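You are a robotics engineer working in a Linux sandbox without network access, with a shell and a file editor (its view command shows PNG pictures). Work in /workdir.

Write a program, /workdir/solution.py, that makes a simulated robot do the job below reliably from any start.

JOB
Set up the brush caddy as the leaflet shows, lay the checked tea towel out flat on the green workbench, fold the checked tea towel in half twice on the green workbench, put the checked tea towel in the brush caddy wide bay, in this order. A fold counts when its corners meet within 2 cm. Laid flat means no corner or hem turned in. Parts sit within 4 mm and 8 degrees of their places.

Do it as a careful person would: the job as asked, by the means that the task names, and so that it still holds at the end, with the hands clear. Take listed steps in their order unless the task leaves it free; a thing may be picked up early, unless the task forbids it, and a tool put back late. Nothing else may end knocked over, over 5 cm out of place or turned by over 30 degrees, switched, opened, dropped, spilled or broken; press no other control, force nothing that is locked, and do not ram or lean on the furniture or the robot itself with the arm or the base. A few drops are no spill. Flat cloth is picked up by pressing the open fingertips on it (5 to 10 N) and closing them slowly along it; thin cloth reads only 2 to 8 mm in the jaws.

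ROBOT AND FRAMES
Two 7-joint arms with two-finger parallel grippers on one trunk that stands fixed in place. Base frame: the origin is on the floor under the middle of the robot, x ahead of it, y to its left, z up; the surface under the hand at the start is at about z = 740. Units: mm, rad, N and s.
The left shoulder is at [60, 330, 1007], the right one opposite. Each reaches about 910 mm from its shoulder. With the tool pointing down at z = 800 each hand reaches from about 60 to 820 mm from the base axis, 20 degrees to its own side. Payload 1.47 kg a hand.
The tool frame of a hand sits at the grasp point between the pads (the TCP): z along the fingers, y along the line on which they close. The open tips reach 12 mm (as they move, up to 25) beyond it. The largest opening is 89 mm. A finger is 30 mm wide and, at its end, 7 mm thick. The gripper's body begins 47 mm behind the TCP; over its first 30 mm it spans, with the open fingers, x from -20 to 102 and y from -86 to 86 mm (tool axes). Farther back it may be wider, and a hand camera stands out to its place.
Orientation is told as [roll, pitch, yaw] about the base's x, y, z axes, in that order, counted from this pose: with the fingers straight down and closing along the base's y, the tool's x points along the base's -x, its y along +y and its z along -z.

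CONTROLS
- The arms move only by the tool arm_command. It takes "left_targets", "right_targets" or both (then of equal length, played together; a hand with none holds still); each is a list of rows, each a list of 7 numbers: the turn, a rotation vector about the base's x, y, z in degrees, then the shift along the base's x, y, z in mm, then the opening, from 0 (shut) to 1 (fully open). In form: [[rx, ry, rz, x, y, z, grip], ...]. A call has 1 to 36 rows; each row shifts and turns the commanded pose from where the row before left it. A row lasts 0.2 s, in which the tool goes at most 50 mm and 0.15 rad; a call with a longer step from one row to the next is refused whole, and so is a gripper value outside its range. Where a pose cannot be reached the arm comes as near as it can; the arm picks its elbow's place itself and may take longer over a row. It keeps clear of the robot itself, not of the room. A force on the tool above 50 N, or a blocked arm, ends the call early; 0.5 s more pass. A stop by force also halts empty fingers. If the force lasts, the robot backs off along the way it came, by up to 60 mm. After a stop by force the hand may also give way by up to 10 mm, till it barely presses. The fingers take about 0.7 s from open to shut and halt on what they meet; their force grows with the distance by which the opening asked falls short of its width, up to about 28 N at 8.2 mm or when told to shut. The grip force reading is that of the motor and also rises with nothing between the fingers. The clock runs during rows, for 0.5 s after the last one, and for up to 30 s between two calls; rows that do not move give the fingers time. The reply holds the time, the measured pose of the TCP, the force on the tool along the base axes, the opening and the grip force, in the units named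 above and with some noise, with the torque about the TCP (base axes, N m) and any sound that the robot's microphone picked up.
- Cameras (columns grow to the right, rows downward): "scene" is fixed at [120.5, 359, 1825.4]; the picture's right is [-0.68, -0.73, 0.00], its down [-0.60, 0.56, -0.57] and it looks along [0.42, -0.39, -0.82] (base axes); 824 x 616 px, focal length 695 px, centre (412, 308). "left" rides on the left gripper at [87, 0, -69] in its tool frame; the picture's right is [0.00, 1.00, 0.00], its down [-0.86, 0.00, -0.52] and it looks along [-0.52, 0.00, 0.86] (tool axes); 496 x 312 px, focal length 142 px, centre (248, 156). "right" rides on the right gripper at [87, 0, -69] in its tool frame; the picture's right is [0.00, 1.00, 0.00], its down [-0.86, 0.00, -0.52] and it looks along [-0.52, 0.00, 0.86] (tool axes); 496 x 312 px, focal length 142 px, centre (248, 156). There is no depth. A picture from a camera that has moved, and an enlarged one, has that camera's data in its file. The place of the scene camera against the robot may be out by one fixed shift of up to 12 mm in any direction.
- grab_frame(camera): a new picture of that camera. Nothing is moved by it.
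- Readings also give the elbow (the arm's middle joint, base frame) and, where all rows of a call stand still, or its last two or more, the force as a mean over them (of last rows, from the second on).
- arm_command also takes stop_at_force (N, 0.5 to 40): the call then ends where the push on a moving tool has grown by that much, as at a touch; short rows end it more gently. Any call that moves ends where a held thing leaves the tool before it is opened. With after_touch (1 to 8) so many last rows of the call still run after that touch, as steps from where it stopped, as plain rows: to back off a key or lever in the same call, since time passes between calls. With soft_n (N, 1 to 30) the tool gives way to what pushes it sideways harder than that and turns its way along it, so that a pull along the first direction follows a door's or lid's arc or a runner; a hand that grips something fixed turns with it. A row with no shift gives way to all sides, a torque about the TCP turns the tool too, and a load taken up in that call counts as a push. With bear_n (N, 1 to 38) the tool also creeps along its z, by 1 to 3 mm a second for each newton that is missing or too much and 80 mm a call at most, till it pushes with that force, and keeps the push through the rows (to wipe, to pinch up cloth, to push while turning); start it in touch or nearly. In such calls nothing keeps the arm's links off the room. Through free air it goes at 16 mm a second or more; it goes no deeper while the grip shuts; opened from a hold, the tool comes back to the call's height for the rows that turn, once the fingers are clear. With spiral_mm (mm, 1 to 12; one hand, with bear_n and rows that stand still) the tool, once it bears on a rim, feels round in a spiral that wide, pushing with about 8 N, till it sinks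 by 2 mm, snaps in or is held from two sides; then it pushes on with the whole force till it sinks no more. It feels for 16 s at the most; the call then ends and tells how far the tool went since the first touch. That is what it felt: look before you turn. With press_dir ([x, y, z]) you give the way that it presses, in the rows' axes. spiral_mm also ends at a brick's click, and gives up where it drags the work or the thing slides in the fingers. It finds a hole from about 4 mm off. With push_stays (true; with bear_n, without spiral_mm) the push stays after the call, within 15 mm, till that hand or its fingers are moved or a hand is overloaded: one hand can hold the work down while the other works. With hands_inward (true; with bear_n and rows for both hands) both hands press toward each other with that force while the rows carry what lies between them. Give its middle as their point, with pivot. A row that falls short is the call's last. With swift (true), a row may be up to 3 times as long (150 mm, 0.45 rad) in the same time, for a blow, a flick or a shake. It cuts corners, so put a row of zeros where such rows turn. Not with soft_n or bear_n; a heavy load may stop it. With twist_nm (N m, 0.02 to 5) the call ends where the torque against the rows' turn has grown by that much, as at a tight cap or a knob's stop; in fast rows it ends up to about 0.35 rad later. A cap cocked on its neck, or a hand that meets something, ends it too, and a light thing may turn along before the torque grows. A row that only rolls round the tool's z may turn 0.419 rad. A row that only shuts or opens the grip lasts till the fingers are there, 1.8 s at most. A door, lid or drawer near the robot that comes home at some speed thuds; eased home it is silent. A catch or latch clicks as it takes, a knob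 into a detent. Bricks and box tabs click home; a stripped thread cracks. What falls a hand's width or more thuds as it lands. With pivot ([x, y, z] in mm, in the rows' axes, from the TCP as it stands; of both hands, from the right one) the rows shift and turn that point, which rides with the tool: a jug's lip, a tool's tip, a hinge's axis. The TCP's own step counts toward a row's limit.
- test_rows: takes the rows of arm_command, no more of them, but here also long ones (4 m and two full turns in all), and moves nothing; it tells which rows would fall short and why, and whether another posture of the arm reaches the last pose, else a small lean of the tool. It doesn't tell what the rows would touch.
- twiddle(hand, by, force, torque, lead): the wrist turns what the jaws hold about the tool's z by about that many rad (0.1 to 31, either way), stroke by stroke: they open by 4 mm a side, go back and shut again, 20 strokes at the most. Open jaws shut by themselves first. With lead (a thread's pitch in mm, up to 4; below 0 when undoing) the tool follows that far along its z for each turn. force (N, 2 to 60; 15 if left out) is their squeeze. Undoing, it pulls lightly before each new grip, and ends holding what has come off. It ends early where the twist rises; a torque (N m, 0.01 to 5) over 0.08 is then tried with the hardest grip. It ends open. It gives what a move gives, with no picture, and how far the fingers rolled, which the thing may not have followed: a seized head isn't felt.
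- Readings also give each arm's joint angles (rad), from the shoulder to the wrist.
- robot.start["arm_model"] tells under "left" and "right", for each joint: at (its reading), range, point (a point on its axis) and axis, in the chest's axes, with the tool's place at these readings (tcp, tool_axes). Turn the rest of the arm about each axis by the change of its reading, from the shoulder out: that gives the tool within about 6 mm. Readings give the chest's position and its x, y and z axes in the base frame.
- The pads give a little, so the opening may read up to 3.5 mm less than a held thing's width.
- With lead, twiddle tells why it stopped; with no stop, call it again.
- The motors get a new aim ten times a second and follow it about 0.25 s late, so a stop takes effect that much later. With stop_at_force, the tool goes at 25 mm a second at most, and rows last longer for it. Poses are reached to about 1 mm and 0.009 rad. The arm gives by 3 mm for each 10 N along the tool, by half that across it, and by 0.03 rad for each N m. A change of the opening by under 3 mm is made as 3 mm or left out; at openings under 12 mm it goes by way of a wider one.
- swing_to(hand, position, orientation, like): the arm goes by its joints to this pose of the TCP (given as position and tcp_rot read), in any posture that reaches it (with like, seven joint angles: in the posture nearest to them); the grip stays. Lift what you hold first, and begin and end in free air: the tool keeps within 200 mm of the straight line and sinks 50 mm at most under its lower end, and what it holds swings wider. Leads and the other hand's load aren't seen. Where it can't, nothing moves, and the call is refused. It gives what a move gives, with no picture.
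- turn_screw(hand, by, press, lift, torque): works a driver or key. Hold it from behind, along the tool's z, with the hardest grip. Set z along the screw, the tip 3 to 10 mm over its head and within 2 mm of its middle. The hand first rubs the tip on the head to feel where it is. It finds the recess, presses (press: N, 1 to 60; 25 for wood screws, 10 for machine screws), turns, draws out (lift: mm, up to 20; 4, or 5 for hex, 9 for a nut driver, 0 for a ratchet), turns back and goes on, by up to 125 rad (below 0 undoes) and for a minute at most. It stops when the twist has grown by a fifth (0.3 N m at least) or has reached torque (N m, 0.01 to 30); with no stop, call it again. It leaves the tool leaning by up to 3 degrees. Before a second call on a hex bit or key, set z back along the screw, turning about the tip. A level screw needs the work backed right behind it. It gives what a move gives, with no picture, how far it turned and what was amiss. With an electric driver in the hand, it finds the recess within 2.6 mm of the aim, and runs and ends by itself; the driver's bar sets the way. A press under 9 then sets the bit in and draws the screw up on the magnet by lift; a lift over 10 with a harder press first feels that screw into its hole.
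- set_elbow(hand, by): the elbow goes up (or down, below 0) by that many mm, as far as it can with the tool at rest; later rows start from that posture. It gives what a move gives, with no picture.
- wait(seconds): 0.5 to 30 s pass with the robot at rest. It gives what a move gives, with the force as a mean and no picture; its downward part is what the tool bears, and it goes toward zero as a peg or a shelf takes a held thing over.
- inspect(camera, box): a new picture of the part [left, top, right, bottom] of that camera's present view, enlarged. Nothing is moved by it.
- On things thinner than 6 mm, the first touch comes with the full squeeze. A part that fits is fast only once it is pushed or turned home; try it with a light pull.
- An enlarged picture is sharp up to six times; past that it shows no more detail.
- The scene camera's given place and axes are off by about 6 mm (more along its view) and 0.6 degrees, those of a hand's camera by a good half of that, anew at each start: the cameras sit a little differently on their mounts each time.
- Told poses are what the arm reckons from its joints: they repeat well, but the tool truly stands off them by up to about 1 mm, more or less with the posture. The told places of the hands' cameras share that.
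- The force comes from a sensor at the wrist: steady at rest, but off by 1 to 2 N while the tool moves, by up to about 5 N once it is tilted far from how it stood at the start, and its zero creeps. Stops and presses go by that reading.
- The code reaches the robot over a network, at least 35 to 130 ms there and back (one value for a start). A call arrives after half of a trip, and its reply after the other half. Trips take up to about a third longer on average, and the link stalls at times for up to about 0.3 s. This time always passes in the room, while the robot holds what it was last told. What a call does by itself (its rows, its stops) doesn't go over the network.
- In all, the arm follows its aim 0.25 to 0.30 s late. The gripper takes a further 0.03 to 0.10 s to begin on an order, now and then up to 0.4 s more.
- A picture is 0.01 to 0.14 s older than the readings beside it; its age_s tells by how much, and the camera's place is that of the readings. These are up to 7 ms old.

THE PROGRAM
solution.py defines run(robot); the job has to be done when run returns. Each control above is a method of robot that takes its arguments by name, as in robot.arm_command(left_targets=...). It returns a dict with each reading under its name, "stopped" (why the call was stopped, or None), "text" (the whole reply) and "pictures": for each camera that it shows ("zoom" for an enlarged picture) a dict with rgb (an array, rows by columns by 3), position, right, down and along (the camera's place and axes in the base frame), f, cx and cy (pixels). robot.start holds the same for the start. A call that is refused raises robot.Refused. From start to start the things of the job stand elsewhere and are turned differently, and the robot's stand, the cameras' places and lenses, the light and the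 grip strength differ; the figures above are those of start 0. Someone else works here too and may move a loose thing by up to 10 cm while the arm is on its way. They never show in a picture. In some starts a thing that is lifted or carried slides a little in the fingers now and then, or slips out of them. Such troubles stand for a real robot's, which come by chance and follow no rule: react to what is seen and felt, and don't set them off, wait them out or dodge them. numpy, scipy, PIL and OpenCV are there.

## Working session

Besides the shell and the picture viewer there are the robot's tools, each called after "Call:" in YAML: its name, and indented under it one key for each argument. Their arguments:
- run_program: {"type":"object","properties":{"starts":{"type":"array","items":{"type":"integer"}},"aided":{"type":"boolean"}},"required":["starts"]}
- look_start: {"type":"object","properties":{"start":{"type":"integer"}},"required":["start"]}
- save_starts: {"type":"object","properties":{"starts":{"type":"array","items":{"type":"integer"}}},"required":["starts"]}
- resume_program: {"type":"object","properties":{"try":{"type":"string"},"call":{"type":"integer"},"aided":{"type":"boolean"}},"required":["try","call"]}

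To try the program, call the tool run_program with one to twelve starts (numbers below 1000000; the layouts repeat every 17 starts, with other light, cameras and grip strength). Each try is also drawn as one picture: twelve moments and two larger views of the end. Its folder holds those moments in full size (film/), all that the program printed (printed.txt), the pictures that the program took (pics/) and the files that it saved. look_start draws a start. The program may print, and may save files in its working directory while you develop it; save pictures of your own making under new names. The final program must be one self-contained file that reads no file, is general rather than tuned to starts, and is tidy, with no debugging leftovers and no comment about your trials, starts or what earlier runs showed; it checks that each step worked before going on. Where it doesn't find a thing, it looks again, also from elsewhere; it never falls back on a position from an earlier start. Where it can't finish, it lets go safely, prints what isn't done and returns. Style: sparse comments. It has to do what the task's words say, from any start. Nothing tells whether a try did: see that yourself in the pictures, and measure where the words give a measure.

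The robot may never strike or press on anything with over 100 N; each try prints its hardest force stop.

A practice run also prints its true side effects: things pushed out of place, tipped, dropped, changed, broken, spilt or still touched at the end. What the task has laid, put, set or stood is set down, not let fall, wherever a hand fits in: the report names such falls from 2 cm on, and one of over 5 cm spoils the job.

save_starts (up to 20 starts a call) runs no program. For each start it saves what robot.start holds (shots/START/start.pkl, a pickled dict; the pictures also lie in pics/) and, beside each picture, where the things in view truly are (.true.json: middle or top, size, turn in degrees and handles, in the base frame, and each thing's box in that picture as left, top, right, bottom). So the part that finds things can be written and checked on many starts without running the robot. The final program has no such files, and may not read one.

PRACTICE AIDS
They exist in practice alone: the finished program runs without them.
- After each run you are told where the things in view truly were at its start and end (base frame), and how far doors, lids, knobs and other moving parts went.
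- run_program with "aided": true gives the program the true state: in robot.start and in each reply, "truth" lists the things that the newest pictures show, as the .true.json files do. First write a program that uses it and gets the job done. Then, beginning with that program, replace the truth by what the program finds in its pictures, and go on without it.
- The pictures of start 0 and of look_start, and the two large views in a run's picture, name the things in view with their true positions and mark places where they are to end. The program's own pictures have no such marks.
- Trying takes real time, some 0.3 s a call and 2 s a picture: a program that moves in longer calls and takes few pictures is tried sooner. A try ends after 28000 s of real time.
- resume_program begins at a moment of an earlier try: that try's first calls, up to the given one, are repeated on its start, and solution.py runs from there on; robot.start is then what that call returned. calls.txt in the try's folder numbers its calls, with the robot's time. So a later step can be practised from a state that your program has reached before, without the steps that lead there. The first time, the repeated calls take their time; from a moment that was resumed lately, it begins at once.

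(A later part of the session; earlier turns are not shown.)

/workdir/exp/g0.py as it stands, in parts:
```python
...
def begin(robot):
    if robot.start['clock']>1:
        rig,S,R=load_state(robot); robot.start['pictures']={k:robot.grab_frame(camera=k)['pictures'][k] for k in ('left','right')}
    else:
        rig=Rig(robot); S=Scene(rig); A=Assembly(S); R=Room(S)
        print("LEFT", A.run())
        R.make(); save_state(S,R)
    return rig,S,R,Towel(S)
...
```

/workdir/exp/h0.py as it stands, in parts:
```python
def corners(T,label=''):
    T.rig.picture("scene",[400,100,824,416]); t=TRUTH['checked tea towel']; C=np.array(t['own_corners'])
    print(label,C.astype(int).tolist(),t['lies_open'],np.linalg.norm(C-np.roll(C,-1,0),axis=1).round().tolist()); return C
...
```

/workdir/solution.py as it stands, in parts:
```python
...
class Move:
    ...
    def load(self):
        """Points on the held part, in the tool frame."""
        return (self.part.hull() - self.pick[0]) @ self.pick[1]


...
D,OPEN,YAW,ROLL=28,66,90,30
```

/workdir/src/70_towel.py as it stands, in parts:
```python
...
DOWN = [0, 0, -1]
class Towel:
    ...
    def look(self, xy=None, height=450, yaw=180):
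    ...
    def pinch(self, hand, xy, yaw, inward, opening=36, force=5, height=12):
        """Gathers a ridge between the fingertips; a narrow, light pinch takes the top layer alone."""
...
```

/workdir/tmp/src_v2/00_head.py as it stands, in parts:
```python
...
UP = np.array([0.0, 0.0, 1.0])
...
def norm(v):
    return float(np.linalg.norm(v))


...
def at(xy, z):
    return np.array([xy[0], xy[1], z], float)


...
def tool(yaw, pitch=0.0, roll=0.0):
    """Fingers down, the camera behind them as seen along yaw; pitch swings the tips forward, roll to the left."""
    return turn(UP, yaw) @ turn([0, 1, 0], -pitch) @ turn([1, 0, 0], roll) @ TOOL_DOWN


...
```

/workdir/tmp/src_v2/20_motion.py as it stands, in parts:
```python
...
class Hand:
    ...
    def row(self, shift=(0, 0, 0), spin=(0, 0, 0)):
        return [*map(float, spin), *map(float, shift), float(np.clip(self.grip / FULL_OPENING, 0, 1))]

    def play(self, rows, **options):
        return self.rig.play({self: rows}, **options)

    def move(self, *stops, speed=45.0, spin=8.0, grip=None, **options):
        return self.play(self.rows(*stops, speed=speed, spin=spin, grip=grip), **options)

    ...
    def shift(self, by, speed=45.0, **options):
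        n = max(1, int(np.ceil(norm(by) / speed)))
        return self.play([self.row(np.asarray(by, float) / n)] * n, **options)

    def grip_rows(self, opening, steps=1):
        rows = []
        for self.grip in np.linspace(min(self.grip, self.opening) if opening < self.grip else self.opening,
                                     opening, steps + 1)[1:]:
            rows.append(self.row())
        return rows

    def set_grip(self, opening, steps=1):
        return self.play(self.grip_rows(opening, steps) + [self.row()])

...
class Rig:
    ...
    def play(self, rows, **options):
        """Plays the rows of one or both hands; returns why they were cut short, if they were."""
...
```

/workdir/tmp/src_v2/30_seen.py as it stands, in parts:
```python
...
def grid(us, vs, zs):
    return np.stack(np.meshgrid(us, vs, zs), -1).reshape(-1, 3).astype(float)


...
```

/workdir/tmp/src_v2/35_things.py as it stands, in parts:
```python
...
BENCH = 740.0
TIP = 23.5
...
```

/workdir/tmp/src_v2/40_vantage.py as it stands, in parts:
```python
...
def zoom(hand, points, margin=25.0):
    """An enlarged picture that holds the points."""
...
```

```bash
cd /workdir; cat exp/g0.py exp/g3.py exp/h0.py exp/h1.py; cat src/57_room.py; cat build.py
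```

```text
def guard(fn):
    def run(robot):
        try: fn(robot)
        except Exception as e:
            import traceback
            print("FAILED",repr(e)); log("FAILED",repr(e)); log(traceback.format_exc())
    return run
def begin(robot):
    if robot.start['clock']>1:
        rig,S,R=load_state(robot); robot.start['pictures']={k:robot.grab_frame(camera=k)['pictures'][k] for k in ('left','right')}
    else:
        rig=Rig(robot); S=Scene(rig); A=Assembly(S); R=Room(S)
        print("LEFT", A.run())
        R.make(); save_state(S,R)
    return rig,S,R,Towel(S)
def mark(rig,name):
    log("MARK",name,rig.reply['clock']); TRUTH['label']=name
def opened(): return TRUTH['checked tea towel']['lies_open']
def spread(T,until):
    last=None; rig=T.rig; ops=[]
    while rig.reply['clock']<until:
      try:
        cl=T.look(); share=cl.area/WIDTH/LENGTH
        if share>0.6:
            F=cl.four(); sc=[c.score for c in F]
            log("FOUR",share,np.array(sc),[int(norm(a.tip-b.tip)) for a,b in zip(F,F[1:]+F[:1])])
            if share>=0.965 and min(sc)>-0.05 or share>0.94 and min(sc)>-0.2 and len(ops)>=3: return cl
            bad=[c for c in F if c.score<-0.35]
            if len(ops)<2:
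                far=len(ops)==0; ops.append('s'); mark(rig,'sfar' if far else 'snear'); T.smooth_hem(cl,far); continue
            if len(ops)<5 and not bad:
                far=len(ops)%2==0; ops.append('s'); mark(rig,'sfar' if far else 'snear'); T.smooth_hem(cl,far); continue
            if len(bad)==1 and 'f' not in ops and which()%2:
                ops+=['f']; mark(rig,'flap'); T.flap(bad[0]); continue
            if ops[-1]=='f' and len(ops)<5:
                ops.append('s'); k=int(np.argmin(sc)); mark(rig,'sfar' if k in (0,3) else 'snear'); T.smooth_hem(cl,k in (0,3)); continue
            near,far=min(sc[1],sc[2])-(norm(F[1].tip-F[2].tip)<270),min(sc[0],sc[3])-(norm(F[0].tip-F[3].tip)<270)
            ops=[]; last='hang'
            if near>-0.35 and near>far-0.3:
                mark(rig,'toward'); T.take_corners(F[1],F[2]); T.lay_toward(T.hang()); continue
            if far>-0.35:
                mark(rig,'away'); T.take_far_corners(F[0],F[3]); T.lay_away(T.hang(90)); continue
        ops=[]
        head=cl.point(direction(100))[0]; tail=cl.farthest_from(head)
        if last=='kite' and norm(head-tail)>372:
            last='tri'; mark(rig,'tri'); T.lay_triangle(cl); T.take_side_corner(); mark(rig,'first'); T.lay_toward(T.hang())
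            continue
        if last=='kite': c=Corner(cl.point(unit(tail-head))[0],[cl.point(unit(tail-head))[1]]*2,0)
        else:
            good=[c for c in cl.corners if c.score>-0.4] or cl.corners[:1]
            c=min(good,key=lambda c:c.tip[1])
        last='kite'; mark(rig,'kite'); T.lay_kite(c)
      except Failed as e:
        log("TROUBLE",e); last=None; T.let_go()
def close(T,xy,h=230):
    hand=T.right; hand.travel(*eye_at(at(xy,BENCH+h),tool(180,-13))); TRUTH['tag']='close'
    zoom(hand,at(xy,BENCH)+grid([-90,90],[-100,100],0),5); TRUTH['tag']=''; true_towel()
@guard
def run(robot):
    rig,S,R,T=begin(robot)
    until=rig.reply['clock']+420
    cl=spread(T,until)
    if cl is None: return
    mark(rig,'fold1'); T.fold_across(np.array([c.tip for c in cl.four()])); cl=T.look()
    c=cl.box()[0]; close(T,c+[0,80]); close(T,c-[0,80])
    mark(rig,'fold2'); T.fold_along(cl); cl=T.look(); close(T,cl.centre)
    mark(rig,'restore'); R.restore(); T.park_left(); cl=T.look()
    mark(rig,'stow'); T.stow(cl); close(T,S.caddy.point([Caddy.BAY,0,0])[:2],330)
def corners(T,label=''):
    T.rig.picture("scene",[400,100,824,416]); t=TRUTH['checked tea towel']; C=np.array(t['own_corners'])
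    print(label,C.astype(int).tolist(),t['lies_open'],np.linalg.norm(C-np.roll(C,-1,0),axis=1).round().tolist()); return C
def scene_zoom(T,p,half=70):
    v=View(T.rig.robot.start['pictures']['scene']) if 'pictures' in T.rig.robot.start and 'scene' in T.rig.robot.start['pictures'] else T.rig.picture('scene')
    u=v.project(np.array(p,float)); return T.rig.picture('scene',[u[0]-half,u[1]-half*.75,u[0]+half,u[1]+half*.75])
def whip(T,hands,by,times,hold=1):
    T.rig.play({h:[h.row(np.array(by)/2/hold)]*hold+([h.row(-np.array(by)/hold)]*hold+[h.row(np.array(by)/hold)]*hold)*times+[h.row(-np.array(by)/2/hold)]*hold+[h.row()]*5 for h in hands},swift=True)
def peek(T,xy,h=200):
    hand=T.right; T.rise(hand,125); hand.grip=FULL_OPENING; hand.travel(*hand.leaning(*eye_at(at(xy+[0,0],BENCH+h),tool(180,-13)),at(xy,BENCH+h)))
    zoom(hand,at(xy,BENCH)+grid([-40,40],[-50,50],0),5)
def sweep(T,tip,inward,start=60,by=80,force=4):
    hand=T.right; xy=tip+start*inward
    yaws=sorted((heading(inward)+s for s in (-90,90)),key=lambda yaw:abs(wrap(yaw-hand.bearing(xy)+180)))
    R=T.stance(hand,[xy,xy-by/2*inward],yaws,by); T.hover(hand,xy,R,0); T.touch(hand,xy,R,25)
    outward=-at(unit(R[:2,1]),0)*np.sign(R[:2,1]@inward); rows=[hand.row()]; n=int(by/8)
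    for hand.grip in np.linspace(0,by,n+1)[1:]: rows.append(hand.row(by/n/2*outward))
    hand.play(rows+[hand.row()]*2,bear_n=force,press_dir=DOWN); hand.move(hand.p+60*UP)
def pat(T,xy,yaw,secs,force=8):
    hand=T.right; R=T.stance(hand,[xy],[yaw,yaw+180],0); T.hover(hand,xy,R,0); T.touch(hand,xy,R,30)
    hand.play([hand.row()]*3,bear_n=force,press_dir=DOWN,push_stays=True); T.rig.wait(secs); corners(T,'  pressed'); hand.move(hand.p+60*UP)
def sweep2(T,hinge,inward,start,end,secs,force=6):
    hand=T.right; xy=hinge+start*inward; by=start-end
    yaws=sorted((heading(inward)+s for s in (-90,90)),key=lambda yaw:abs(wrap(yaw-hand.bearing(xy)+180)))
    R=T.stance(hand,[xy,xy-by/2*inward],yaws,by); T.hover(hand,xy,R,0); T.touch(hand,xy,R,25)
    outward=-at(unit(R[:2,1]),0)*np.sign(R[:2,1]@inward); n=int(by/8); grips=np.linspace(0,by,n+1)[1:]
    for part in np.array_split(grips,3):
        rows=[]
        for hand.grip in part: rows.append(hand.row(by/n/2*outward))
        hand.play(rows+[hand.row()],bear_n=force,press_dir=DOWN,push_stays=True); corners(T,'  at %d z%.1f open %.0f'%(hand.grip,hand.p[2],hand.opening))
    T.rig.wait(secs); corners(T,'  held'); zoom(hand,at(hinge,BENCH)+grid([-40,40],[-50,50],0),5); hand.move(hand.p+60*UP)
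def watch(T,p):
    hand=T.left
    zoom(hand,np.array(p,float)+grid([-45,45],[-45,45],[-25,25]),5)
def side(T,p,r=130): zoom(T.left,np.array(p,float)+grid([-r,r],[-r,r],[-r*.7,r*.7]),5)
@guard
def run(robot):
    rig,S,R,T=begin(robot); L,H=T.left,T.right
    C=corners(T,'start')[:,:2]; mid=(C[0]+C[1])/2; d=D
    T.pinch(H,mid-[156-d,0],180,np.zeros(2),OPEN,10,20); print(H.opening,H.p); corners(T,'pinched')
    H.move(at(H.p,BENCH+215),speed=25); corners(T,'air')
    L.travel(*L.leaning(at([400,-130],BENCH+230),tool(-100,45),at([400,-130],BENCH+230))); side(T,H.p-[-50,0,90]); T.park_left()
    x=S.front-25; y=-450
    H.move((at([x+40,y],BENCH+215),tool(YAW)),at([x,y],BENCH+215),at([x,y],BENCH+60),speed=20,spin=5); corners(T,'beyond')
    H.move(at([x+50,y],BENCH+45),at([x+140,y],BENCH+40),speed=15); corners(T,'drawn')
    H.move(at([x+230,y],BENCH+36),(at([x+250,y],BENCH+8)-TIP*tool(YAW,0,ROLL)[:,2],tool(YAW,0,ROLL)),speed=15); corners(T,'laid'); zoom(H,H.p+grid([-150,50],[-100,100],-20),5)
    H.set_grip(24,3); H.move(H.p-25*H.R[:,2],H.p+100*UP,speed=25); C=corners(T,'done'); print(np.linalg.norm(C[:,None]-C,axis=-1).round()); T.look()
D,OPEN,YAW,ROLL=28,66,90,30
# ---------------------------------------------------------------- making room

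class Room:
    """Slides the caddy and the board to the left, to make room for the towel, and back again."""
    SIDE = -190.0
    # Where each is gripped, the tool's yaw against its own and the width between the fingers.
    HOLDS = {"caddy": ((-153, 0, 14 + TIP), 90, 4), "board": ((-50, 14, 16 + TIP), 180, 34)}

    def __init__(self, scene):
        self.scene = scene
        self.moved = dict.fromkeys(self.HOLDS, 0.0)

    def find(self, name):
        scene = self.scene
        for _ in range(3):
            thing, hand = getattr(scene, name), scene.use(scene.rig.right)
            if thing:
                look_down(hand, thing.point([0, 0, 0]), 330, hand.bearing(thing.xy) + 180)
                view = close_view(hand, thing.point(grid([-155, 155], [-80, 80], 20)), 20)
                seen, share = thing.fitted([view], 8.0, 2.0, 0.5)
                log("ROOM", name, share, seen.xy, seen.yaw, seen.xy - thing.xy)  # DEV
                if share > 0.28:
                    setattr(scene, name, seen)
                    return seen
            scene.survey()
        raise Failed(f"the {name} is not to be seen")

    def slide(self, name, thing, by):
        local, yaw, width = self.HOLDS[name]
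        p = thing.point(local)
        poses = [(hand, tool(thing.yaw + yaw + flip)) for hand in self.scene.rig.hands.values() for flip in (0, 180)]
        others = np.array([b for other in self.scene.furniture() if other is not thing for b in other.blocks()]
                          + [block(self.scene.caddy.point([95, 0, 0]), (55, 95), BENCH + 155, self.scene.caddy.yaw)])
        poses = [(hand, R) for hand, R in poses if abs(wrap(split_pose(R)[1] - hand.bearing(p))) > 35
                 and all(hand.reaches(p + shift, R) for shift in ([0, by, 0], [0, by, 150], [0, 0, 150], [0, 0, 0]))]
        if not poses:
            raise Failed(f"the {name} is out of reach")
        hand, R = max(poses, key=lambda pose: min(clearance(p + gripper(width + 20) @ pose[1].T, others), 30)
                      - abs(norm(p[:2] - pose[0].chain.shoulder[:2]) - 450) / 20)
        self.scene.use(hand).move(hand.leaning(at(hand.p, max(hand.p[2], CRUISE)), hand.R, hand.p), grip=width + 20)
        hand.travel(*hand.leaning(at(p, CRUISE), R, p))
        hand.move((p + 40 * UP, R))
        if not hand.move(p, stop_at_force=4):
            hand.set_grip(max(width - 9, 0))
            if width - 4 < hand.opening < width + 4:
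                hand.shift([0, by, 0], speed=12)
                self.moved[name] += hand.p[1] - p[1]
                thing.xy = thing.xy + (hand.p - p)[:2]
            hand.set_grip(width + 20, 2)
        hand.move(hand.p + 50 * UP, hand.leaning(at(hand.p, CRUISE), R, hand.p))

    def arrange(self, wanted):
        for name in self.HOLDS:
            for _ in range(4):
                thing = self.find(name)
                by = wanted(name, thing)
                if abs(by) < 12:
                    break
                self.slide(name, thing, by)
            else:
                raise Failed(f"the {name} does not move")

    def make(self):
        def wanted(name, thing):
            u, v, du, dv, _ = thing.SOLID[0]
            ys = thing.point(grid([-du, du], [-dv, dv], 0))[:, 1]
            return max(min(self.SIDE + 50 * (name == "caddy") - ys.min(), self.scene.left_edge - 8 - ys.max()), 0)

        self.arrange(wanted)

    def restore(self):
        self.arrange(lambda name, thing: -self.moved[name])


import sys,glob
dev='--final' not in sys.argv
extra=[a for a in sys.argv[1:] if not a.startswith('--')]
text=''.join(open(f).read() for f in sorted(glob.glob('/workdir/src/*.py'))+extra)
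if not dev: text=''.join(l for l in text.splitlines(True) if not l.rstrip().endswith('# DEV'))
compile(text,'solution.py','exec')
open('/workdir/solution.py','w').write(text.rstrip()+'\n')
print(len(text.splitlines()),'lines')
```

```bash
cd /workdir; cat src/55_assembly.py; cat src/50_grasp.py | head -80
```

```text
# ---------------------------------------------------------------- setting up the caddy

TRIES = 10
# The leaflet's steps: a part, the place of its foot in the caddy and how deep it goes in.
STEPS = ([(tube, (Caddy.PEGS, v, Caddy.FLOOR), 14) for tube, v in zip(TUBES, Caddy.ROW)]
         + [(brush, (Caddy.PEGS, v, Caddy.PEG_TOP), 61) for brush, v in zip(BRUSHES, Caddy.ROW)]
         + [(STICK, (Caddy.HOLES, v, Caddy.FLOOR), 20) for v in Caddy.ROW]
         + [(HANDLE, (Caddy.SLOT, 0, Caddy.FLOOR), 33)])


def shift_between(old, new):
    """The level motion (p, R) that takes a thing to where it is seen now."""
    swing = new.yaw - old.yaw if isinstance(old, Flat) else 0 if old.upright else heading(new.axis) - heading(old.axis)
    R = turn(UP, swing)
    a, b = (thing.point([0, 0, 0]) if isinstance(thing, Flat) else thing.head if thing.upright else thing.centre
            for thing in (old, new))
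    return at(b - R @ a, 0), R


def shifted(pose, motion):
    return motion[0] + motion[1] @ pose[0], motion[1] @ pose[1]


class Assembly:
    def __init__(self, scene):
        self.scene, self.hands = scene, list(scene.rig.hands.values())
        self.done = []
        self.load = None

    def seat(self, step):
        return step[0].standing(self.scene.caddy, step[1])

    def parts(self, but=None):
        return [self.seat(step) for step in self.done if step is not but] + [part for part in self.scene.loose if part is not but]

    def blocks(self, but=None):
        return self.scene.blocks(self.parts(but))

    def clear_view(self, view, thing, but):
        """The view less the other parts that stand in front of a thing."""
        distance = norm((thing.centre - view.eye)[:2])
        return view.without([part.hull() for part in self.parts(but) if 8 < norm((part.centre - thing.centre)[:2])
                             and norm((part.centre - view.eye)[:2]) < distance + 10])

    def take_stock(self):
        scene = self.scene
        space = scene.survey()
        kinds = [step[0] for step in STEPS if step not in self.done]
        scene.loose = []
        for kind in dict.fromkeys(kinds):
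            scene.loose += scene.find_parts(space, kind, kinds.count(kind), self.parts())
        return len(scene.loose) == len(kinds)

    def holds(self, hand, part):
        return part.width - 4.5 < hand.opening < part.width + 3

    def pick(self, move):
        """Grips a part where a close look shows it."""
        hand, part = self.scene.use(move.hand), move.part
        hand.grip = part.width + SPARE
        carry(hand, (move.pick[0] + HOVER * UP, move.pick[1]), self.blocks())
        TRUTH["tag"] = "pick"  # DEV
        view = self.clear_view(close_view(hand, part.hull()), part, part)
        if isinstance(part, Handle):
            seen, sure = part.fitted([view], 3.0, 1.0, 0.3)
        else:
            seen, sure = part.fitted([view], 7.0, 1.0, 0.3, (35 * (part.upright and part.length > 100), 0))
        log("PICK", part.name, sure, seen.centre - part.centre, seen.axis * 100, true_miss(seen))  # DEV
        note(kind="pick", part=part, seen=seen)  # DEV
        if sure < 0.2:
            if not self.scene.is_doubted(part):
                self.scene.doubted.append(part.centre)
                raise Failed(f"the {part.name} is no longer there")
            seen = part
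        p, R = shifted(move.pick, shift_between(part, seen))
        hand.move((p + 32 * UP, R))
        if hand.move(p, stop_at_force=4):
            hand.move(p + HOVER * UP)
            raise Failed(f"something is in the way of the {part.name}")
        hand.set_grip(max(part.width - 9, 0))
        if not self.holds(hand, part):
            self.let_go(hand, part)
            raise Failed(f"the fingers missed the {part.name}")
        self.load = move, (p, R)
        hand.move(p + HOVER * UP, speed=20)

    def let_go(self, hand, part):
        hand.set_grip(part.width + SPARE, 2)
        self.load = None
        hand.move(hand.p + HOVER * UP, speed=25)

    def put_back(self):
        move, (p, R) = self.load
        if self.holds(move.hand, move.part):
            carry(move.hand, (p + HOVER * UP, R), self.blocks(move.part), move.load())
            move.hand.move(p - 3 * UP, stop_at_force=8 if isinstance(move.part, Handle) else 3)
        self.let_go(move.hand, move.part)

    def pass_rim(self, hand, p):
        """Eases the handle past the rim; where an end lands on it, tries again a little toward the other end."""
        along, rim = at(direction(self.scene.caddy.yaw + 90), 0), p[2] + Caddy.RIM - Caddy.FLOOR
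        step, free = 0.0, hand.moment
        for attempt in range(1, 11):
            for depth in (3, 6, 9):
                landed = hand.move(at(hand.p, rim - depth), speed=1.5, stop_at_force=2.5) or norm(hand.moment - free) > 0.1
                log("MOMENT", depth, (hand.moment - free) * 100)  # DEV
                if landed:
                    break
            else:
                return
            on_jaws = hand.p[2] > rim + 7.5
            hand.shift(-0.8 * UP)
            pressed = hand.moment
            hand.shift(4 * UP)
            lever = np.cross(UP, pressed - hand.moment) @ along
            log("RIM", hand.p - p, pressed - hand.moment, lever)  # DEV
            if on_jaws:
                hand.shift(np.cross(UP, along) * 1.5 * attempt * (-1) ** attempt)
            else:
                step = -np.sign(lever) * (0.8 if lever * step > 0 else 1.4)
                hand.shift(step * along)

    def foot_error(self, hand, rod, view):
        """How far the foot of a held rod, whose height is known, has swung aside in the fingers."""
        points, tangents, signs = rod.contours(view, (0, 0), rod)
        pads, closing = hand.p + 14 * hand.R[:, 2], hand.R[:, 1]

        def moved(points, x):
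            return pads + (points - pads) @ turn(closing, x[0]).T + x[1] * closing + x[2] * np.cross(closing, UP) + x[3] * UP

        fits = [refine([view], lambda x, _: (moved(points, x), tangents, signs), [tilt, 0, 0, 0], [4, 2, 1.5, 0.7], (4, 3, 1.8, 1.2))
                for tilt in (0, -4, 4)]
        x, share = max(fits, key=lambda fit: fit[1] - 0.004 * abs(fit[0][0]))
        log("FOOT", x, share, moved(rod.foot, x) - rod.foot)  # DEV
        return at(moved(rod.foot, x) - rod.foot, 0) * (share > 0.5)

    def put(self, move, depth):
        hand, scene, held = move.hand, self.scene, move.part
        planned, slid = scene.caddy, 0.0
        carry(hand, (move.place[0] + (max(depth, 14) + SPARE + 4) * UP, move.place[1]), self.blocks(held), move.load())
        for attempt in range(5):
            if not self.holds(hand, held):
                raise Failed(f"the {held.name} slipped out")
            TRUTH["tag"] = "put"  # DEV
            now = move.carried().moved(-slid * UP, np.eye(3))
            view = close_view(hand, move.goal.hull() * [1, 1, 0] + (BENCH + 25) * UP, 65)
            caddy, share = scene.caddy.fitted([view.without([part.hull() for part in self.parts(held) + [now]])], 3.0, 0.6, 0.3)
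            log("PUT", held.name, share, caddy.xy - scene.caddy.xy, caddy.yaw - scene.caddy.yaw, true_miss(now))  # DEV
            note(kind="put", caddy=caddy, before=scene.caddy, nominal=now)  # DEV
            if share < 0.3:
                raise Failed("the caddy is no longer there")
            scene.caddy = caddy
            p, R = shifted(move.place, shift_between(planned, caddy))
            if attempt and isinstance(held, Rod):
                p -= self.foot_error(hand, now, view) + (0, 0, 2, -2, 0)[attempt] * np.cross(R[:, 1], UP)
            hand.move((at(p, min(hand.p[2], p[2] + depth + 10)), R))
            if isinstance(held, Handle):
                self.pass_rim(hand, p + slid * UP)
            if depth:
                hand.move(at(hand.p, p[2] + depth - 5), speed=2.5, stop_at_force=7) or hand.move(at(hand.p, p[2] - 6), stop_at_force=7)
            else:
                hand.move(p - 6 * UP, stop_at_force=3)
            log("SHORT", hand.p - p)  # DEV
            if depth and hand.p[2] - p[2] > 5:
                stuck = hand.p[2] - p[2] > depth - (13 if isinstance(held, Handle) else 2)
                if not stuck or attempt == 4:
                    hand.play([hand.row()] * 4, bear_n=10, press_dir=[0, 0, -1], **({"spiral_mm": 4} if stuck else {}))
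                    log("PRESS", hand.p - p)  # DEV
            short = hand.p[2] - p[2]
            if short < (max(depth - 4, 10) if isinstance(held, Rod) else 6):
                self.let_go(hand, held)
                return move.goal.moved(*shift_between(planned, caddy))
            if isinstance(held, Handle) and short < 20:
                hand.move(at(hand.p, p[2] + depth + 20), speed=15)
                break
            slid = float(np.clip(short - depth, 0, 12))
            hand.move(at(hand.p, p[2] + depth + slid + 6))
        raise Failed(f"the {held.name} does not go in")

    def is_home(self, hand, handle):
        """Presses on the handle's top, near each end, and feels whether it is down on the floor."""
        hand.grip = 0
        for _ in range(2):
            proud = []
            for u in (32, -32):
                p = handle.point([u, 0, 90 + TIP])
                R = tool(handle.yaw + 180 * (abs(wrap(handle.yaw - hand.yaw)) > 90))
                p, R = hand.leaning(p, R, p - TIP * UP, 70)
                carry(hand, (p + 25 * UP, R), self.blocks())
                hand.move(p - 6 * UP, stop_at_force=6)
                proud.append(hand.p[2] - p[2])
                hand.move(p + 70 * UP)
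            log("PROUD", np.array(proud))  # DEV
            if max(proud) < 4.5:
                return True
        return False

    def moves(self, part, step):
        """A way to its seat: straight there, or else by way of the bay, where it can be gripped anew."""
        caddy, blocks, seat, depth = self.scene.caddy, self.blocks(part), self.seat(step), step[2]
        direct = plan_move(self.hands, part, seat, depth, blocks)
        if direct or isinstance(part, Handle):
            return direct and (direct.cost, direct, depth)
        middle = caddy.point([Caddy.BAY, 0, Caddy.FLOOR])
        rests = [part.placed(middle + part.length / 2 * UP)]
        for yaw in (180, 270, 90, 225, 135) if not part.upright else ():
            axis = at(direction(caddy.yaw + yaw), 0)
            rests.append(part.placed(middle + part.radius * UP - (70 - part.length / 2) * axis, axis))
        for rest in rests:
            first = plan_move(self.hands, part, rest, 0, blocks)
            second = first and plan_move(self.hands, rest, seat, depth, blocks)
            if second:
                return 10 + first.cost + second.cost, first, 0
        return None

    def seated(self, views, step):
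        seat = self.seat(step)
        views = [self.clear_view(view, seat, step) for view in views]
        if isinstance(seat, Handle):
            seen, sure = seat.fitted(views, 2.0, 1.0, 4.0)
        else:
            seen, sure = seat.fitted(views, 3.0, 4.0, 4.0, (step[2] * (not seat.bore), 0))
        log("CHECK", seat.name, sure, seen.centre - seat.centre, seen.axis * 100, true_miss(seat))  # DEV
        note(kind="check", seat=seat, seen=seen)  # DEV
        return sure > 0.2 and norm(seen.centre - seat.centre) < 7 and abs(seen.centre[2] - seat.centre[2]) < 4

    def look_over(self, steps):
        """Keeps as done those of the steps whose parts are seen in their seats."""
        scene, views = self.scene, []
        hand, target = scene.use(scene.rig.right), scene.caddy.point([85, 0, 70])
        TRUTH["tag"] = "over"  # DEV
        for ahead in (-60, 90):
            look_down(hand, target + at(direction(scene.caddy.yaw) * ahead, 0), 300, hand.bearing(target) + 180)
            views.append(close_view(hand, scene.caddy.point(grid([30, 155], [-100, 100], [8, 120])), 10))
        self.done = steps
        scene.caddy = scene.caddy.fitted([view.without([part.hull() for part in self.parts()]) for view in views], 4.0, 1.5, 0.5)[0]
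        self.done = [step for step in steps if self.seated(views, step)]

    def do(self, step):
        scene = self.scene
        for _ in range(3):
            ways = [way for way in (self.moves(part, step) for part in scene.loose if part.name == step[0].name) if way]
            if not ways:
                raise Failed(f"no {step[0].name} is in sight and in reach")
            _, move, depth = min(ways, key=lambda way: way[0])
            log("MOVE", step[0].name, move.hand.side, move.cost, depth)  # DEV
            self.pick(move)
            rest = self.put(move, depth)
            scene.loose.remove(move.part)
            if isinstance(rest, Handle) and not self.is_home(move.hand, rest):
                raise Failed("the handle does not sit right")
            if depth:
                self.done.append(step)
                TRUTH["tag"] = "check"  # DEV
                if not self.seated([close_view(move.hand, self.seat(step).hull())], step):
                    self.look_over(self.done)
                if step not in self.done:
                    raise Failed(f"the {step[0].name} does not sit right")
                return
            scene.loose.append(rest)
        raise Failed(f"the {step[0].name} cannot be brought to its place")

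    def run(self):
        """Returns the names of the parts that are not in place."""
        tried = []
        for attempt in range(TRIES):
            try:
                if self.load:
                    self.put_back()
                if not self.take_stock():
                    if tried:
                        self.look_over(tried)
                    if not self.take_stock() and attempt < TRIES - 3:
                        raise Failed("not all parts are in sight")
                for step in STEPS:
                    if step not in self.done:
                        tried += [step] * (step not in tried)
                        self.do(step)
                self.look_over(self.done)
                if len(self.done) == len(STEPS):
                    break
            except Failed as trouble:
                log("TROUBLE", trouble)  # DEV
                print(f"Looking again: {trouble}.")
        return [step[0].name for step in STEPS if step not in self.done]


# ---------------------------------------------------------------- planning grasps

SPARE = 12.0
HOVER = 48.0


def gripper_parts(opening):
    """Points on the two fingers, on the body and wrist, and on the camera, in the tool frame."""
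    half = opening / 2
    profile = np.vstack([[(half, TIP), (half + 7, TIP), (half + 7, 14), (half + 13, 12), (half + 13, 0)],
                         np.linspace((half + 13, -18), (52 + 0.43 * opening, -40 - 0.26 * opening), 6)])
    fingers = [np.array([(x, side * y, z) for x in (-15, -5, 5, 15) for y, z in profile]) for side in (-1, 1)]
    across = np.linspace(-53, 53, 10)
    body = np.vstack([grid(np.linspace(-28, 28, 6), across, -47), grid([-31, 31], across, -59),
                      grid([-38, 38], across, np.arange(-71, -140, -13)), *[circle(50, z, 20) for z in range(-150, -250, -16)]])
    camera = np.vstack([grid(np.linspace(38, 102, 7), np.linspace(-25, 25, 5), -55), grid(102, [-25, -12, 0, 12, 25], [-70, -85])])
    return *fingers, body, camera


def gripper(opening):
    return np.vstack(gripper_parts(opening))


def close_view(hand, points, margin=25.0):
    """An enlarged picture that holds the points, less what the gripper itself hides."""
    *fingers, body, _ = gripper_parts(hand.opening)
    own = [finger[finger[:, 2] > -35] for finger in fingers] + [body[body[:, 2] > -60]]
    return zoom(hand, points, margin).without([hand.p + part @ hand.R.T for part in own])


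def clearance(points, blocks):
    """The least distance between a set of points and the blocks."""
    offset = points[..., None, :2] - blocks[:, :2]
    ahead = offset[..., 0] * blocks[:, 4] + offset[..., 1] * blocks[:, 5]
    along = np.abs(ahead) - blocks[:, 2]
    across = np.abs(offset[..., 1] * blocks[:, 4] - offset[..., 0] * blocks[:, 5]) - blocks[:, 3]
    flat = np.hypot(np.maximum(along, 0), np.maximum(across, 0)) + np.minimum(np.maximum(along, across), 0) - blocks[:, 6]
    over = (points[..., None, 2] - blocks[:, 7] - ahead * blocks[:, 8]) / np.hypot(1, blocks[:, 8])
    gaps = np.where((flat > 0) & (over > 0), np.hypot(flat, over), np.maximum(flat, over))
    return gaps.min((-1, -2), initial=100)


def posed(points, poses):
    return np.array([p + points @ R.T for p, R in poses])


def carry(hand, goal, blocks, load=np.zeros((0, 3))):
    """Up, across and down to a pose, as low as the things on the way allow."""
    points, best = np.vstack([gripper(hand.opening if len(load) else hand.grip), load]), None
    foot = load[np.argmin(load @ hand.R[2])] if len(load) else np.zeros(3)
    for z in np.arange(BENCH + 110, BENCH + 330, 20):
        tops = [(p, R) if p[2] >= z else hand.leaning(at(p, z), R, at(p, z) + R @ foot) for p, R in ((hand.p, hand.R), goal)]
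        across = hand.path(*tops, speed=15, spin=5)[len(hand.path(tops[0], speed=15, spin=5)) - 1:]
        gap = clearance(posed(points, across), blocks[blocks[:, 7] > z - 190]).min()
        if best is None or gap > best[0] + 1:
            best = gap, tops
        if gap > 14:
            break
    log("CARRY", z, best[0])  # DEV
    if norm(best[1][0][0] - hand.p) > 2:
        hand.move(best[1][0])
    hand.travel(*best[1][1])
    hand.move(goal, speed=30)


def stances(thing, hold, blocks, picking=False):
    """The poses with which the open gripper can have a hold on a thing, each with a cost, the roomiest first."""
    poses = [(thing.centre + frame @ hold[1], frame @ hold[2]) for frame in thing.frames()]
    points = posed(gripper(thing.width + SPARE), poses)
    near = np.linalg.norm(blocks[:, :2] - thing.centre[:2], axis=1) < 260 + blocks[:, 2:4].max(1)
    gaps = clearance(points, blocks[near & (blocks[:, 7] > max(thing.floor + 1, points[..., 2].min() - 11))])
    eyes = posed(CAMERA[None], poses) + HOVER * UP
    sights = clearance(eyes + (thing.centre + (thing.centre[2] - thing.floor) / 2 * UP - eyes) * np.linspace(0.2, 0.9, 12)[:, None],
                       blocks[near]) if picking else np.full(len(poses), 100)
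    found = [(max(0, 11 - gap) ** 2 / 8 + 4 * (sight < 3), pose)
             for gap, sight, pose, low in zip(gaps, sights, poses, points[..., 2].min(1))
             if gap > 2 and low > thing.floor + 2 and pose[1][2, 2] < (-0.68 if thing.upright else -0.5)]
    return sorted(found, key=lambda stance: stance[0])
```

```bash
cd /workdir; awk '/^def spin2/,0' runs/061_start8/solution.py; echo -------; awk '/^def drag/,0' runs/060_start8/solution.py; echo ------; awk '/^def glide/,0' runs/058_start8/solution.py; python3 - <<'E'
import json
d=json.load(open('/workdir/runs/064_start8/plan01.json')); print(json.dumps(d['truth'])[:3000])
E
```

```text
def spin2(T,a,b,angle,shift):
    L,H=T.left,T.right; c=(a+b)/2; n=24
    path=lambda p:[c+shift*np.sin(np.pi*s)+turn(UP,angle*s)[:2,:2]@(p-c) for s in np.arange(n+1)/n]
    rows={}
    for h,p,yaw in ((L,a,135-angle/2),(H,b,225-angle/2)):
        P=path(p); poses=[h.pose(at(q,LOW),yaw+angle*k/n) for k,q in enumerate(P)]
        print(h.side,[int(np.degrees(norm(split_pose(R)[0]))) for _,R in poses[::4]],[h.reaches(*x) for x in poses[::4]])
        T.hover(h,p,poses[0][1],0); T.touch(h,p,poses[0][1],25)
        rows[h]=[h.row()]+[h.row(y[0]-x[0],np.degrees(rotvec(y[1]@x[1].T))) for x,y in zip(poses,poses[1:])]+[h.row()]
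    T.rig.play(rows,bear_n=4,press_dir=DOWN); T.rig.play({h:h.rows(h.p+25*UP,h.pose(h.p+100*UP,h.yaw)) for h in (L,H)}); T.park_left()
@guard
def run(robot):
    rig,S,R,T=begin(robot); L,H=T.left,T.right
    C=corners(T,'start')[:,:2]; out=unit(C[3]-C[1])
    pat(T,C[3]-8*out,heading(out)+90,1,5); corners(T,'patted')
    spin2(T,C[1]+55*out,C[3]-47*out,90,np.array([0,-25])); C=corners(T,'spin2')[:,:2]; T.look()
    spin1(T,C.mean(0),-90); corners(T,'spin1'); T.look()
-------
def drag(T,jobs):
    Rs={}
    for hand,(a,b) in jobs.items():
        Rs[hand]=R=T.stance(hand,[a,b],[90,135] if hand is T.left else [270,225],0); T.hover(hand,a,R,0); T.touch(hand,a,R,25)
    n=int(max(norm(b-a) for a,b in jobs.values())/10)+1
    T.rig.play({h:[h.row()]+[h.row(at(b-h.p[:2],0)/n)]*n+[h.row()] for h,(a,b) in jobs.items()},bear_n=4,press_dir=DOWN)
@guard
def run(robot):
    rig,S,R,T=begin(robot); L,H=T.left,T.right
    C=corners(T,'start')[:,:2]; B=C[3]+[-22,-24]; A=C[2]; d=75
    drag(T,{H:(B+[d,45],np.array([S.front+8,B[1]+45])),L:(A+[d,-40],np.array([S.front+8,A[1]-40]))}); corners(T,'over')
    for k in range(4):
        rig.play({h:[h.row([8,0,0])]*3 for h in (L,H)},bear_n=4,press_dir=DOWN,push_stays=True); corners(T,'back')
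    rig.play({h:h.rows(h.p+25*UP,h.pose(h.p+100*UP,h.yaw)) for h in (L,H)}); C=corners(T,'up'); T.park_left(); peek(T,C[3,:2]); cl=T.look()
    T.smooth_hem(cl,True); corners(T,'smoothed'); T.look()
------
def glide(T,hinge,out,h=6,start=48,end=8):
    hand=T.right; a,b=hinge-start*out,hinge+end*out
    yaws=sorted((heading(out)+s for s in (-90,90)),key=lambda yaw:abs(wrap(yaw-hand.bearing(a)+180)))
    R=T.stance(hand,[a,b],yaws,0); T.hover(hand,a,R,0); T.touch(hand,a,R,25); z=hand.p[2]
    hand.move(at(a,z+2),at(a+15*out,z+2),at(hinge-12*out,z+h),speed=8); corners(T,' half')
    hand.move(at(b,z+h),speed=8); corners(T,' over')
    hand.shift([0,0,-12],stop_at_force=4); T.rig.wait(2); corners(T,' down %.1f %.1f'%(hand.p[2],z))
    hand.move(hand.p+60*UP)
def comb(T,tip,inward,depth=85):
    hand=T.right; xy=tip+depth*inward
    T.pinch(hand,xy,heading(-inward)+(90 if 0 else 0),inward); corners(T,'pinched')
    e=np.array([T.scene.front+8,xy[1]])
    hand.move(at(xy,LOW+45),(at(e,LOW+45),tool(180)),at(e,LOW+3),speed=20); T.rig.wait(.5); corners(T,'edge'); watch(T,at(e-[35,0],BENCH-15))
    for k in range(4):
        hand.shift([22,0,0],speed=8); corners(T,'drag'); watch(T,at(e-[15,0],BENCH-10))
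    hand.shift([20,0,0],speed=10); T.release(hand,smooth=True); return corners(T,'released')
@guard
def run(robot):
    rig,S,R,T=begin(robot); L,H=T.left,T.right
    C=corners(T,'start')[:,:2]; out=unit(C[3]-C[1])
    if rig.reply['clock']>730:
        glide(T,C[3]+14*out,out); corners(T,'glided'); rig.wait(3); C=corners(T,'later')[:,:2]; peek(T,C[3])
        out=unit(np.array([-1,.3])); glide(T,C[1]+[-30,-10],out,start=55,end=12); C=corners(T,'glided')[:,:2]; T.look()
    else:
        T.left.travel(*T.left.leaning(at([S.front-10,-330],BENCH+70),tool(-125,25),at([S.front-10,-330],BENCH+70)))
        C=comb(T,C[3]+16*out,-out); T.park_left(); peek(T,C[3,:2]); cl=T.look()
        T.smooth_hem(cl,True); corners(T,'smoothed'); T.look()
{"name": "checked tea towel", "centre": [433.0, -480.0, 755.0], "corners": [[330.0, -519.0, 741.0], [459.0, -569.0, 741.0], [505.0, -438.0, 770.0], [379.0, -399.0, 746.0]], "top_z": 787.0, "own_corners": [[330.0, -519.0, 741.0], [361.0, -468.0, 741.0], [369.0, -461.0, 741.0], [365.0, -499.0, 746.0]], "lies_open": 0.23}
```

```bash
cd /workdir; cat runs/064_start8/printed.txt; cat tmp/pics.py; sed -n 1,200p src/40_vantage.py; grep -n "def zoom" -A22 src/*.py | head -40; grep -h -A1 "MARK fold2\|MARK restore" runs/049_start*/log.txt | head -5; for s in 0 1 2 6 12 13; do echo s$s; awk '/MARK fold1/,/MARK restore/' runs/049_start$s/log.txt | grep "TOWEL\|PINCH" | cut -c1-170 | uniq; done
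```

```text
start [[473, -541, 741], [474, -246, 743], [468, -240, 745], [444, -513, 742]] 0.52 [295.0, 9.0, 274.0, 40.0]
3.6 [ 344.9 -393.6  775.8]
pinched [[455, -527, 741], [453, -259, 744], [448, -253, 745], [430, -496, 743]] 0.43 [268.0, 8.0, 244.0, 40.0]
air [[403, -397, 783], [396, -373, 788], [385, -390, 775], [406, -397, 811]] 0.1 [25.0, 24.0, 42.0, 28.0]
beyond [[219, -538, 640], [247, -485, 679], [255, -446, 670], [213, -531, 664]] 0.11 [72.0, 41.0, 95.0, 26.0]
drawn [[225, -499, 728], [262, -456, 741], [271, -449, 741], [254, -487, 744]] 0.2 [58.0, 11.0, 42.0, 35.0]
laid [[331, -515, 741], [362, -468, 741], [369, -460, 742], [367, -498, 747]] 0.2 [56.0, 11.0, 38.0, 40.0]
done [[330, -519, 741], [361, -468, 741], [369, -461, 741], [365, -499, 746]] 0.23 [60.0, 11.0, 39.0, 41.0]
[[ 0. 60. 70. 41.]
 [60.  0. 11. 32.]
 [70. 11.  0. 39.]
 [41. 32. 39.  0.]]
import sys,glob,cv2,numpy as np
"""pics.py dir pattern-indices(a-b or list) height cols"""
fs=[f for f in sorted(glob.glob('runs/'+sys.argv[1]+'/pics/*.png')) if '/000_' not in f]
idx=[]
for t in sys.argv[2].split(','):
    if ':' in t: idx+=list(range(len(fs)))[slice(*[int(x) if x else None for x in t.split(':')])]
    else: idx.append(int(t))
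h=int(sys.argv[3]); cols=int(sys.argv[4]); ims=[]
for i in idx:
    im=cv2.imread(fs[i]); im=cv2.resize(im,(int(h*1.5),int(h*1.5*im.shape[0]/im.shape[1])),interpolation=cv2.INTER_AREA)[:int(h*1.13)]
    im=np.pad(im,((0,int(h*1.13)-im.shape[0]),(0,0),(0,0))); cv2.putText(im,str(i),(2,18),0,.7,(0,255,255),2); ims.append(im)
ims+=[ims[0]*0]*(-len(ims)%cols)
cv2.imwrite('tmp/m.png',np.vstack([np.hstack(ims[k:k+cols]) for k in range(0,len(ims),cols)])); print(len(fs))
# ---------------------------------------------------------------- taking pictures

CAMERA_AXES = np.array([[0.0, 1, 0], [-0.857, 0, -0.515], [-0.515, 0, 0.857]])
CRUISE = BENCH + 225


def zoom(hand, points, margin=25.0):
    """An enlarged picture that holds the points."""
    whole = hand.rig.robot.start["pictures"][hand.side]
    size = np.array(whole["rgb"].shape[1::-1])
    local = ((np.array(points) - hand.p) @ hand.R - CAMERA) @ CAMERA_AXES.T
    depth = np.maximum(local[:, 2:], 30)
    pixels, room = size / 2 + whole["f"] * local[:, :2] / depth, margin * whole["f"] / depth
    low, high = (pixels - room).min(0), (pixels + room).max(0)
    box = size * np.clip(((high - low) / size).max(), 0.2, 1)
    corner = np.clip((low + high - box) / 2, 0, size - box)
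    return hand.picture([*corner, *(corner + box)])


def panorama(hand):
    """Four pictures that cover what the fingers leave free."""
    return [hand.picture([u, v, u + 149, v + 94]) for u in (100, 247) for v in (0, 90)]


def eye_at(eye, R):
    return np.asarray(eye, float) - R @ CAMERA, R


def look_down(hand, target, distance, yaw, slant=0):
    """Takes the camera over the target, slanted as little from the given slant as its reach needs."""
    axis = at(-perp(direction(hand.bearing(target))), 0)
    for angle in sorted(range(-30, 55, 6), key=lambda a: abs(a - slant)):
        lean = turn(axis, angle)
        p, R = eye_at(target + lean @ UP * distance, lean @ tool(yaw, -10))
        p[2] = max(p[2], CRUISE)
        if hand.reaches(p, R):
            return hand.travel(p, R)
    raise Failed("the camera cannot get there")


def calibrate(hand, caddy, far_views):
    """Learns how the camera sits from pictures of the caddy's holes and pegs; returns the caddy."""
    lens, rims = hand.lens, joined(Caddy.HOLE_RIMS, Caddy.PEG_RIMS)
    target, views, marks = caddy.point([95, 0, 25]), [], []
    for off, slant in ((90, 0), (180, 0), (180, 24), (270, 0)):
        look_down(hand, target, 260, hand.bearing(target) + off, slant)
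        views.append(zoom(hand, caddy.point(grid([45, 150], [-90, 90], 25)), 8))
        x = slide(views[-1:], lambda x, view: Caddy(*x).carry(rims), np.r_[caddy.xy, caddy.yaw], 14)
        marks.append(views[-1].project(Caddy(*x).point(rims[0])))

    def contours(x, view):
        lens.error = x[4:]
        return Caddy(*x[:4]).carry(rims)

    def misses(x):
        shapes = [contours(x, view)[0] for view in views]
        return np.r_[np.ravel([view.project(points) - mark for view, points, mark in zip(views, shapes, marks)]) / 15,
                     (x - guess) / spread]

    guess = np.r_[caddy.xy, caddy.yaw, 0, lens.error]
    spread = np.r_[20, 20, 5, 1, [0.006] * 3, [3.5] * 3]
    x, _ = refine(views, contours, least_squares(misses, guess, x_scale=spread).x, spread, (3, 3, 2, 1.2))
    x, _ = refine(views + far_views, contours, x, spread, (4, 3, 2, 1.2))
    x, share = refine(views, contours, x, spread / 1000, (1.2,))
    log("CAL", hand.side, x[:4], np.degrees(x[4:7]) * 10, x[7:], share)  # DEV
    lens.error = x[4:] if share > 0.6 else guess[4:]
    if share <= 0.6:
        raise Failed("the caddy is not where it was seen")
    return Caddy(*x[:4])


src/40_vantage.py:7:def zoom(hand, points, margin=25.0):
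src/40_vantage.py-8-    """An enlarged picture that holds the points."""
src/40_vantage.py-9-    whole = hand.rig.robot.start["pictures"][hand.side]
src/40_vantage.py-10-    size = np.array(whole["rgb"].shape[1::-1])
src/40_vantage.py-11-    local = ((np.array(points) - hand.p) @ hand.R - CAMERA) @ CAMERA_AXES.T
src/40_vantage.py-12-    depth = np.maximum(local[:, 2:], 30)
src/40_vantage.py-13-    pixels, room = size / 2 + whole["f"] * local[:, :2] / depth, margin * whole["f"] / depth
src/40_vantage.py-14-    low, high = (pixels - room).min(0), (pixels + room).max(0)
src/40_vantage.py-15-    box = size * np.clip(((high - low) / size).max(), 0.2, 1)
src/40_vantage.py-16-    corner = np.clip((low + high - box) / 2, 0, size - box)
src/40_vantage.py-17-    return hand.picture([*corner, *(corner + box)])
src/40_vantage.py-18-
src/40_vantage.py-19-
src/40_vantage.py-20-def panorama(hand):
src/40_vantage.py-21-    """Four pictures that cover what the fingers leave free."""
src/40_vantage.py-22-    return [hand.picture([u, v, u + 149, v + 94]) for u in (100, 247) for v in (0, 90)]
src/40_vantage.py-23-
src/40_vantage.py-24-
src/40_vantage.py-25-def eye_at(eye, R):
src/40_vantage.py-26-    return np.asarray(eye, float) - R @ CAMERA, R
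src/40_vantage.py-27-
src/40_vantage.py-28-
src/40_vantage.py-29-def look_down(hand, target, distance, yaw, slant=0):
MARK fold2 639.0
CARRY 850.0 100.0
--
MARK restore 669.8
   . 670.7 rt1188 l 1 [400.4, 40.3, 1059.5] y110 l0 j3 0.2 F [0.0, 0.1, -0.2] g 35.5 0.1  
s0
PINCH right [425.5, -532.4] -95.88 0.0 2.4 24.3 766.0
PINCH left [452.2, -273.2] 84.12 3.0 2.4 20.0 766.8
TOWEL [[477, -550, 776], [502, -263, 786], [489, -251, 783], [476, -547, 775]] 0.08 935.0 [288.0, 18.0, 296.0, 3.0]
TOWEL [[475, -547, 742], [469, -255, 755], [472, -247, 744], [475, -544, 741]] 0.51 755.0 [292.0, 14.0, 297.0, 3.0]
PINCH right [397.5, -407.5] -179.5 0.0 3.6 27.6 766.9
TOWEL [[476, -672, 834], [450, -638, 836], [460, -651, 807], [479, -659, 840]] 0.08 977.0 [43.0, 33.0, 39.0, 15.0]
TOWEL [[480, -549, 741], [452, -517, 741], [463, -558, 741], [478, -533, 741]] 0.22 786.0 [43.0, 42.0, 29.0, 16.0]
s1
PINCH right [447.1, -541.2] -92.12 0.0 2.4 24.7 766.2
PINCH left [457.4, -264.0] 87.88 3.0 2.4 18.5 766.6
TOWEL [[493, -258, 790], [525, -283, 803], [469, -567, 788], [472, -561, 786]] 0.08 937.0 [43.0, 290.0, 7.0, 304.0]
TOWEL [[460, -251, 746], [455, -256, 765], [461, -566, 741], [459, -563, 741]] 0.52 765.0 [20.0, 311.0, 4.0, 312.0]
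PINCH right [389.0, -416.1] -179.79 0.0 8.8 10.8 766.9
TOWEL [[466, -673, 793], [450, -651, 802], [490, -702, 834], [470, -694, 820]] 0.07 974.0 [29.0, 72.0, 26.0, 34.0]
TOWEL [[470, -582, 743], [462, -564, 741], [490, -544, 742], [472, -558, 753]] 0.29 758.0 [20.0, 34.0, 25.0, 26.0]
s2
PINCH right [415.9, -538.8] -93.03 0.0 6.0 3.0 766.7
PINCH left [429.4, -283.1] 86.97 3.0 2.4 17.8 767.2
TOWEL [[458, -552, 790], [457, -261, 778], [457, -238, 783], [455, -525, 764]] 0.08 935.0 [291.0, 24.0, 288.0, 38.0]
TOWEL [[438, -549, 743], [454, -255, 741], [442, -231, 743], [464, -523, 745]] 0.53 753.0 [294.0, 27.0, 293.0, 37.0]
PINCH right [378.2, -400.5] 180.0 0.0 10.8 23.1 767.3
TOWEL [[445, -705, 828], [458, -693, 825], [365, -591, 742], [352, -716, 741]] 0.14 969.0 [18.0, 161.0, 126.0, 128.0]
TOWEL [[457, -546, 746], [481, -540, 746], [370, -556, 741], [317, -659, 758]] 0.31 786.0 [25.0, 112.0, 117.0, 180.0]
s6
PINCH right [460.5, -538.0] -95.51 0.0 2.3 14.8 766.1
PINCH left [486.8, -265.4] 84.49 6.0 2.3 21.5 767.4
TOWEL [[488, -560, 788], [469, -557, 786], [467, -245, 789], [479, -256, 795]] 0.09 936.0 [19.0, 312.0, 17.0, 304.0]
TOWEL [[463, -558, 747], [460, -556, 742], [459, -237, 743], [462, -248, 743]] 0.51 750.0 [6.0, 319.0, 11.0, 310.0]
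PINCH right [389.2, -405.8] -179.8 0.0 4.0 27.9 766.8
TOWEL [[487, -710, 832], [484, -687, 833], [485, -672, 806], [480, -672, 815]] 0.07 976.0 [23.0, 31.0, 10.0, 42.0]
TOWEL [[487, -551, 754], [482, -552, 747], [482, -578, 745], [486, -563, 745]] 0.27 754.0 [9.0, 26.0, 16.0, 15.0]
s12
PINCH right [465.5, -526.3] -86.43 0.0 2.3 28.1 766.4
PINCH left [448.2, -249.4] 93.57 0.0 2.3 27.8 765.7
TOWEL [[493, -564, 789], [469, -562, 790], [462, -257, 792], [495, -253, 795]] 0.09 938.0 [24.0, 305.0, 33.0, 311.0]
TOWEL [[463, -561, 757], [460, -564, 741], [457, -250, 741], [463, -252, 749]] 0.49 757.0 [17.0, 314.0, 10.0, 309.0]
PINCH right [390.0, -418.8] -179.73 0.0 11.6 27.8 767.3
TOWEL [[475, -726, 835], [476, -702, 832], [476, -672, 801], [472, -662, 805]] 0.08 969.0 [24.0, 43.0, 11.0, 71.0]
TOWEL [[485, -549, 760], [480, -550, 745], [479, -577, 748], [479, -572, 741]] 0.26 772.0 [16.0, 27.0, 9.0, 30.0]
s13
PINCH right [489.7, -529.2] -88.29 0.0 2.4 27.8 766.3
PINCH left [481.4, -251.2] 91.71 3.0 2.4 27.7 766.6
TOWEL [[536, -562, 789], [505, -560, 786], [507, -253, 792], [525, -254, 796]] 0.09 939.0 [31.0, 307.0, 18.0, 308.0]
TOWEL [[501, -560, 756], [500, -561, 743], [499, -244, 741], [503, -249, 744]] 0.49 756.0 [13.0, 317.0, 7.0, 311.0]
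PINCH right [427.5, -413.9] 179.83 0.0 9.6 27.5 767.0
TOWEL [[513, -714, 829], [387, -692, 749], [451, -601, 741], [522, -657, 793]] 0.15 964.0 [151.0, 112.0, 104.0, 68.0]
TOWEL [[539, -533, 757], [413, -641, 745], [448, -571, 741], [543, -575, 741]] 0.33 785.0 [166.0, 78.0, 95.0, 45.0]
```

```bash
cd /workdir; cat > exp/h1.py <<'E'
def ridge(T): zoom(T.right,T.right.p+grid([0,90],[-60,60],[-30,10]),5)
def lay2(T,ROLL=25):
    hand=T.right; end,R=T.home+[130,-195],tool(180)
    hand.move(at(hand.p,BENCH+215),(at(end-[0,250],BENCH+215),R),speed=25); corners(T,'air')
    hand.move(*[at(end-[0,back],BENCH+TIP+height) for back,height in ((250,185),(230,145),(120,100),(30,40),(0,12))],(at(end,BENCH+8)-TIP*tool(180,0,ROLL)[:,2],tool(180,0,ROLL)),speed=20)
    corners(T,'laid'); hand.set_grip(24,3); hand.move(hand.p-25*hand.R[:,2],hand.p+100*UP,speed=25)
    C=corners(T,'done'); print(np.linalg.norm(C[:,None]-C,axis=-1).round())
@guard
def run(robot):
    rig,S,R,T=begin(robot); L,H=T.left,T.right
    C=corners(T,'start')[:,:2]; mid=(C[0]+C[1])/2
    T.pinch(H,mid-[156-24,0],180,np.zeros(2),62,8,20); print(H.opening,H.p); H.shift(-10*UP); corners(T,'pinched'); ridge(T)
    H.set_grip(20); ridge(T); H.shift([54,0,0],speed=8); ridge(T); corners(T,'slid')
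    H.shift([0,0,-8],stop_at_force=2.5); H.play([H.row()]+H.grip_rows(0,3)+[H.row()],bear_n=5,press_dir=DOWN); print(H.opening,H.p); ridge(T)
    lay2(T); T.look()
E
python3 build.py exp/g0.py exp/h0.py exp/h1.py
```

```text
2237 lines
```

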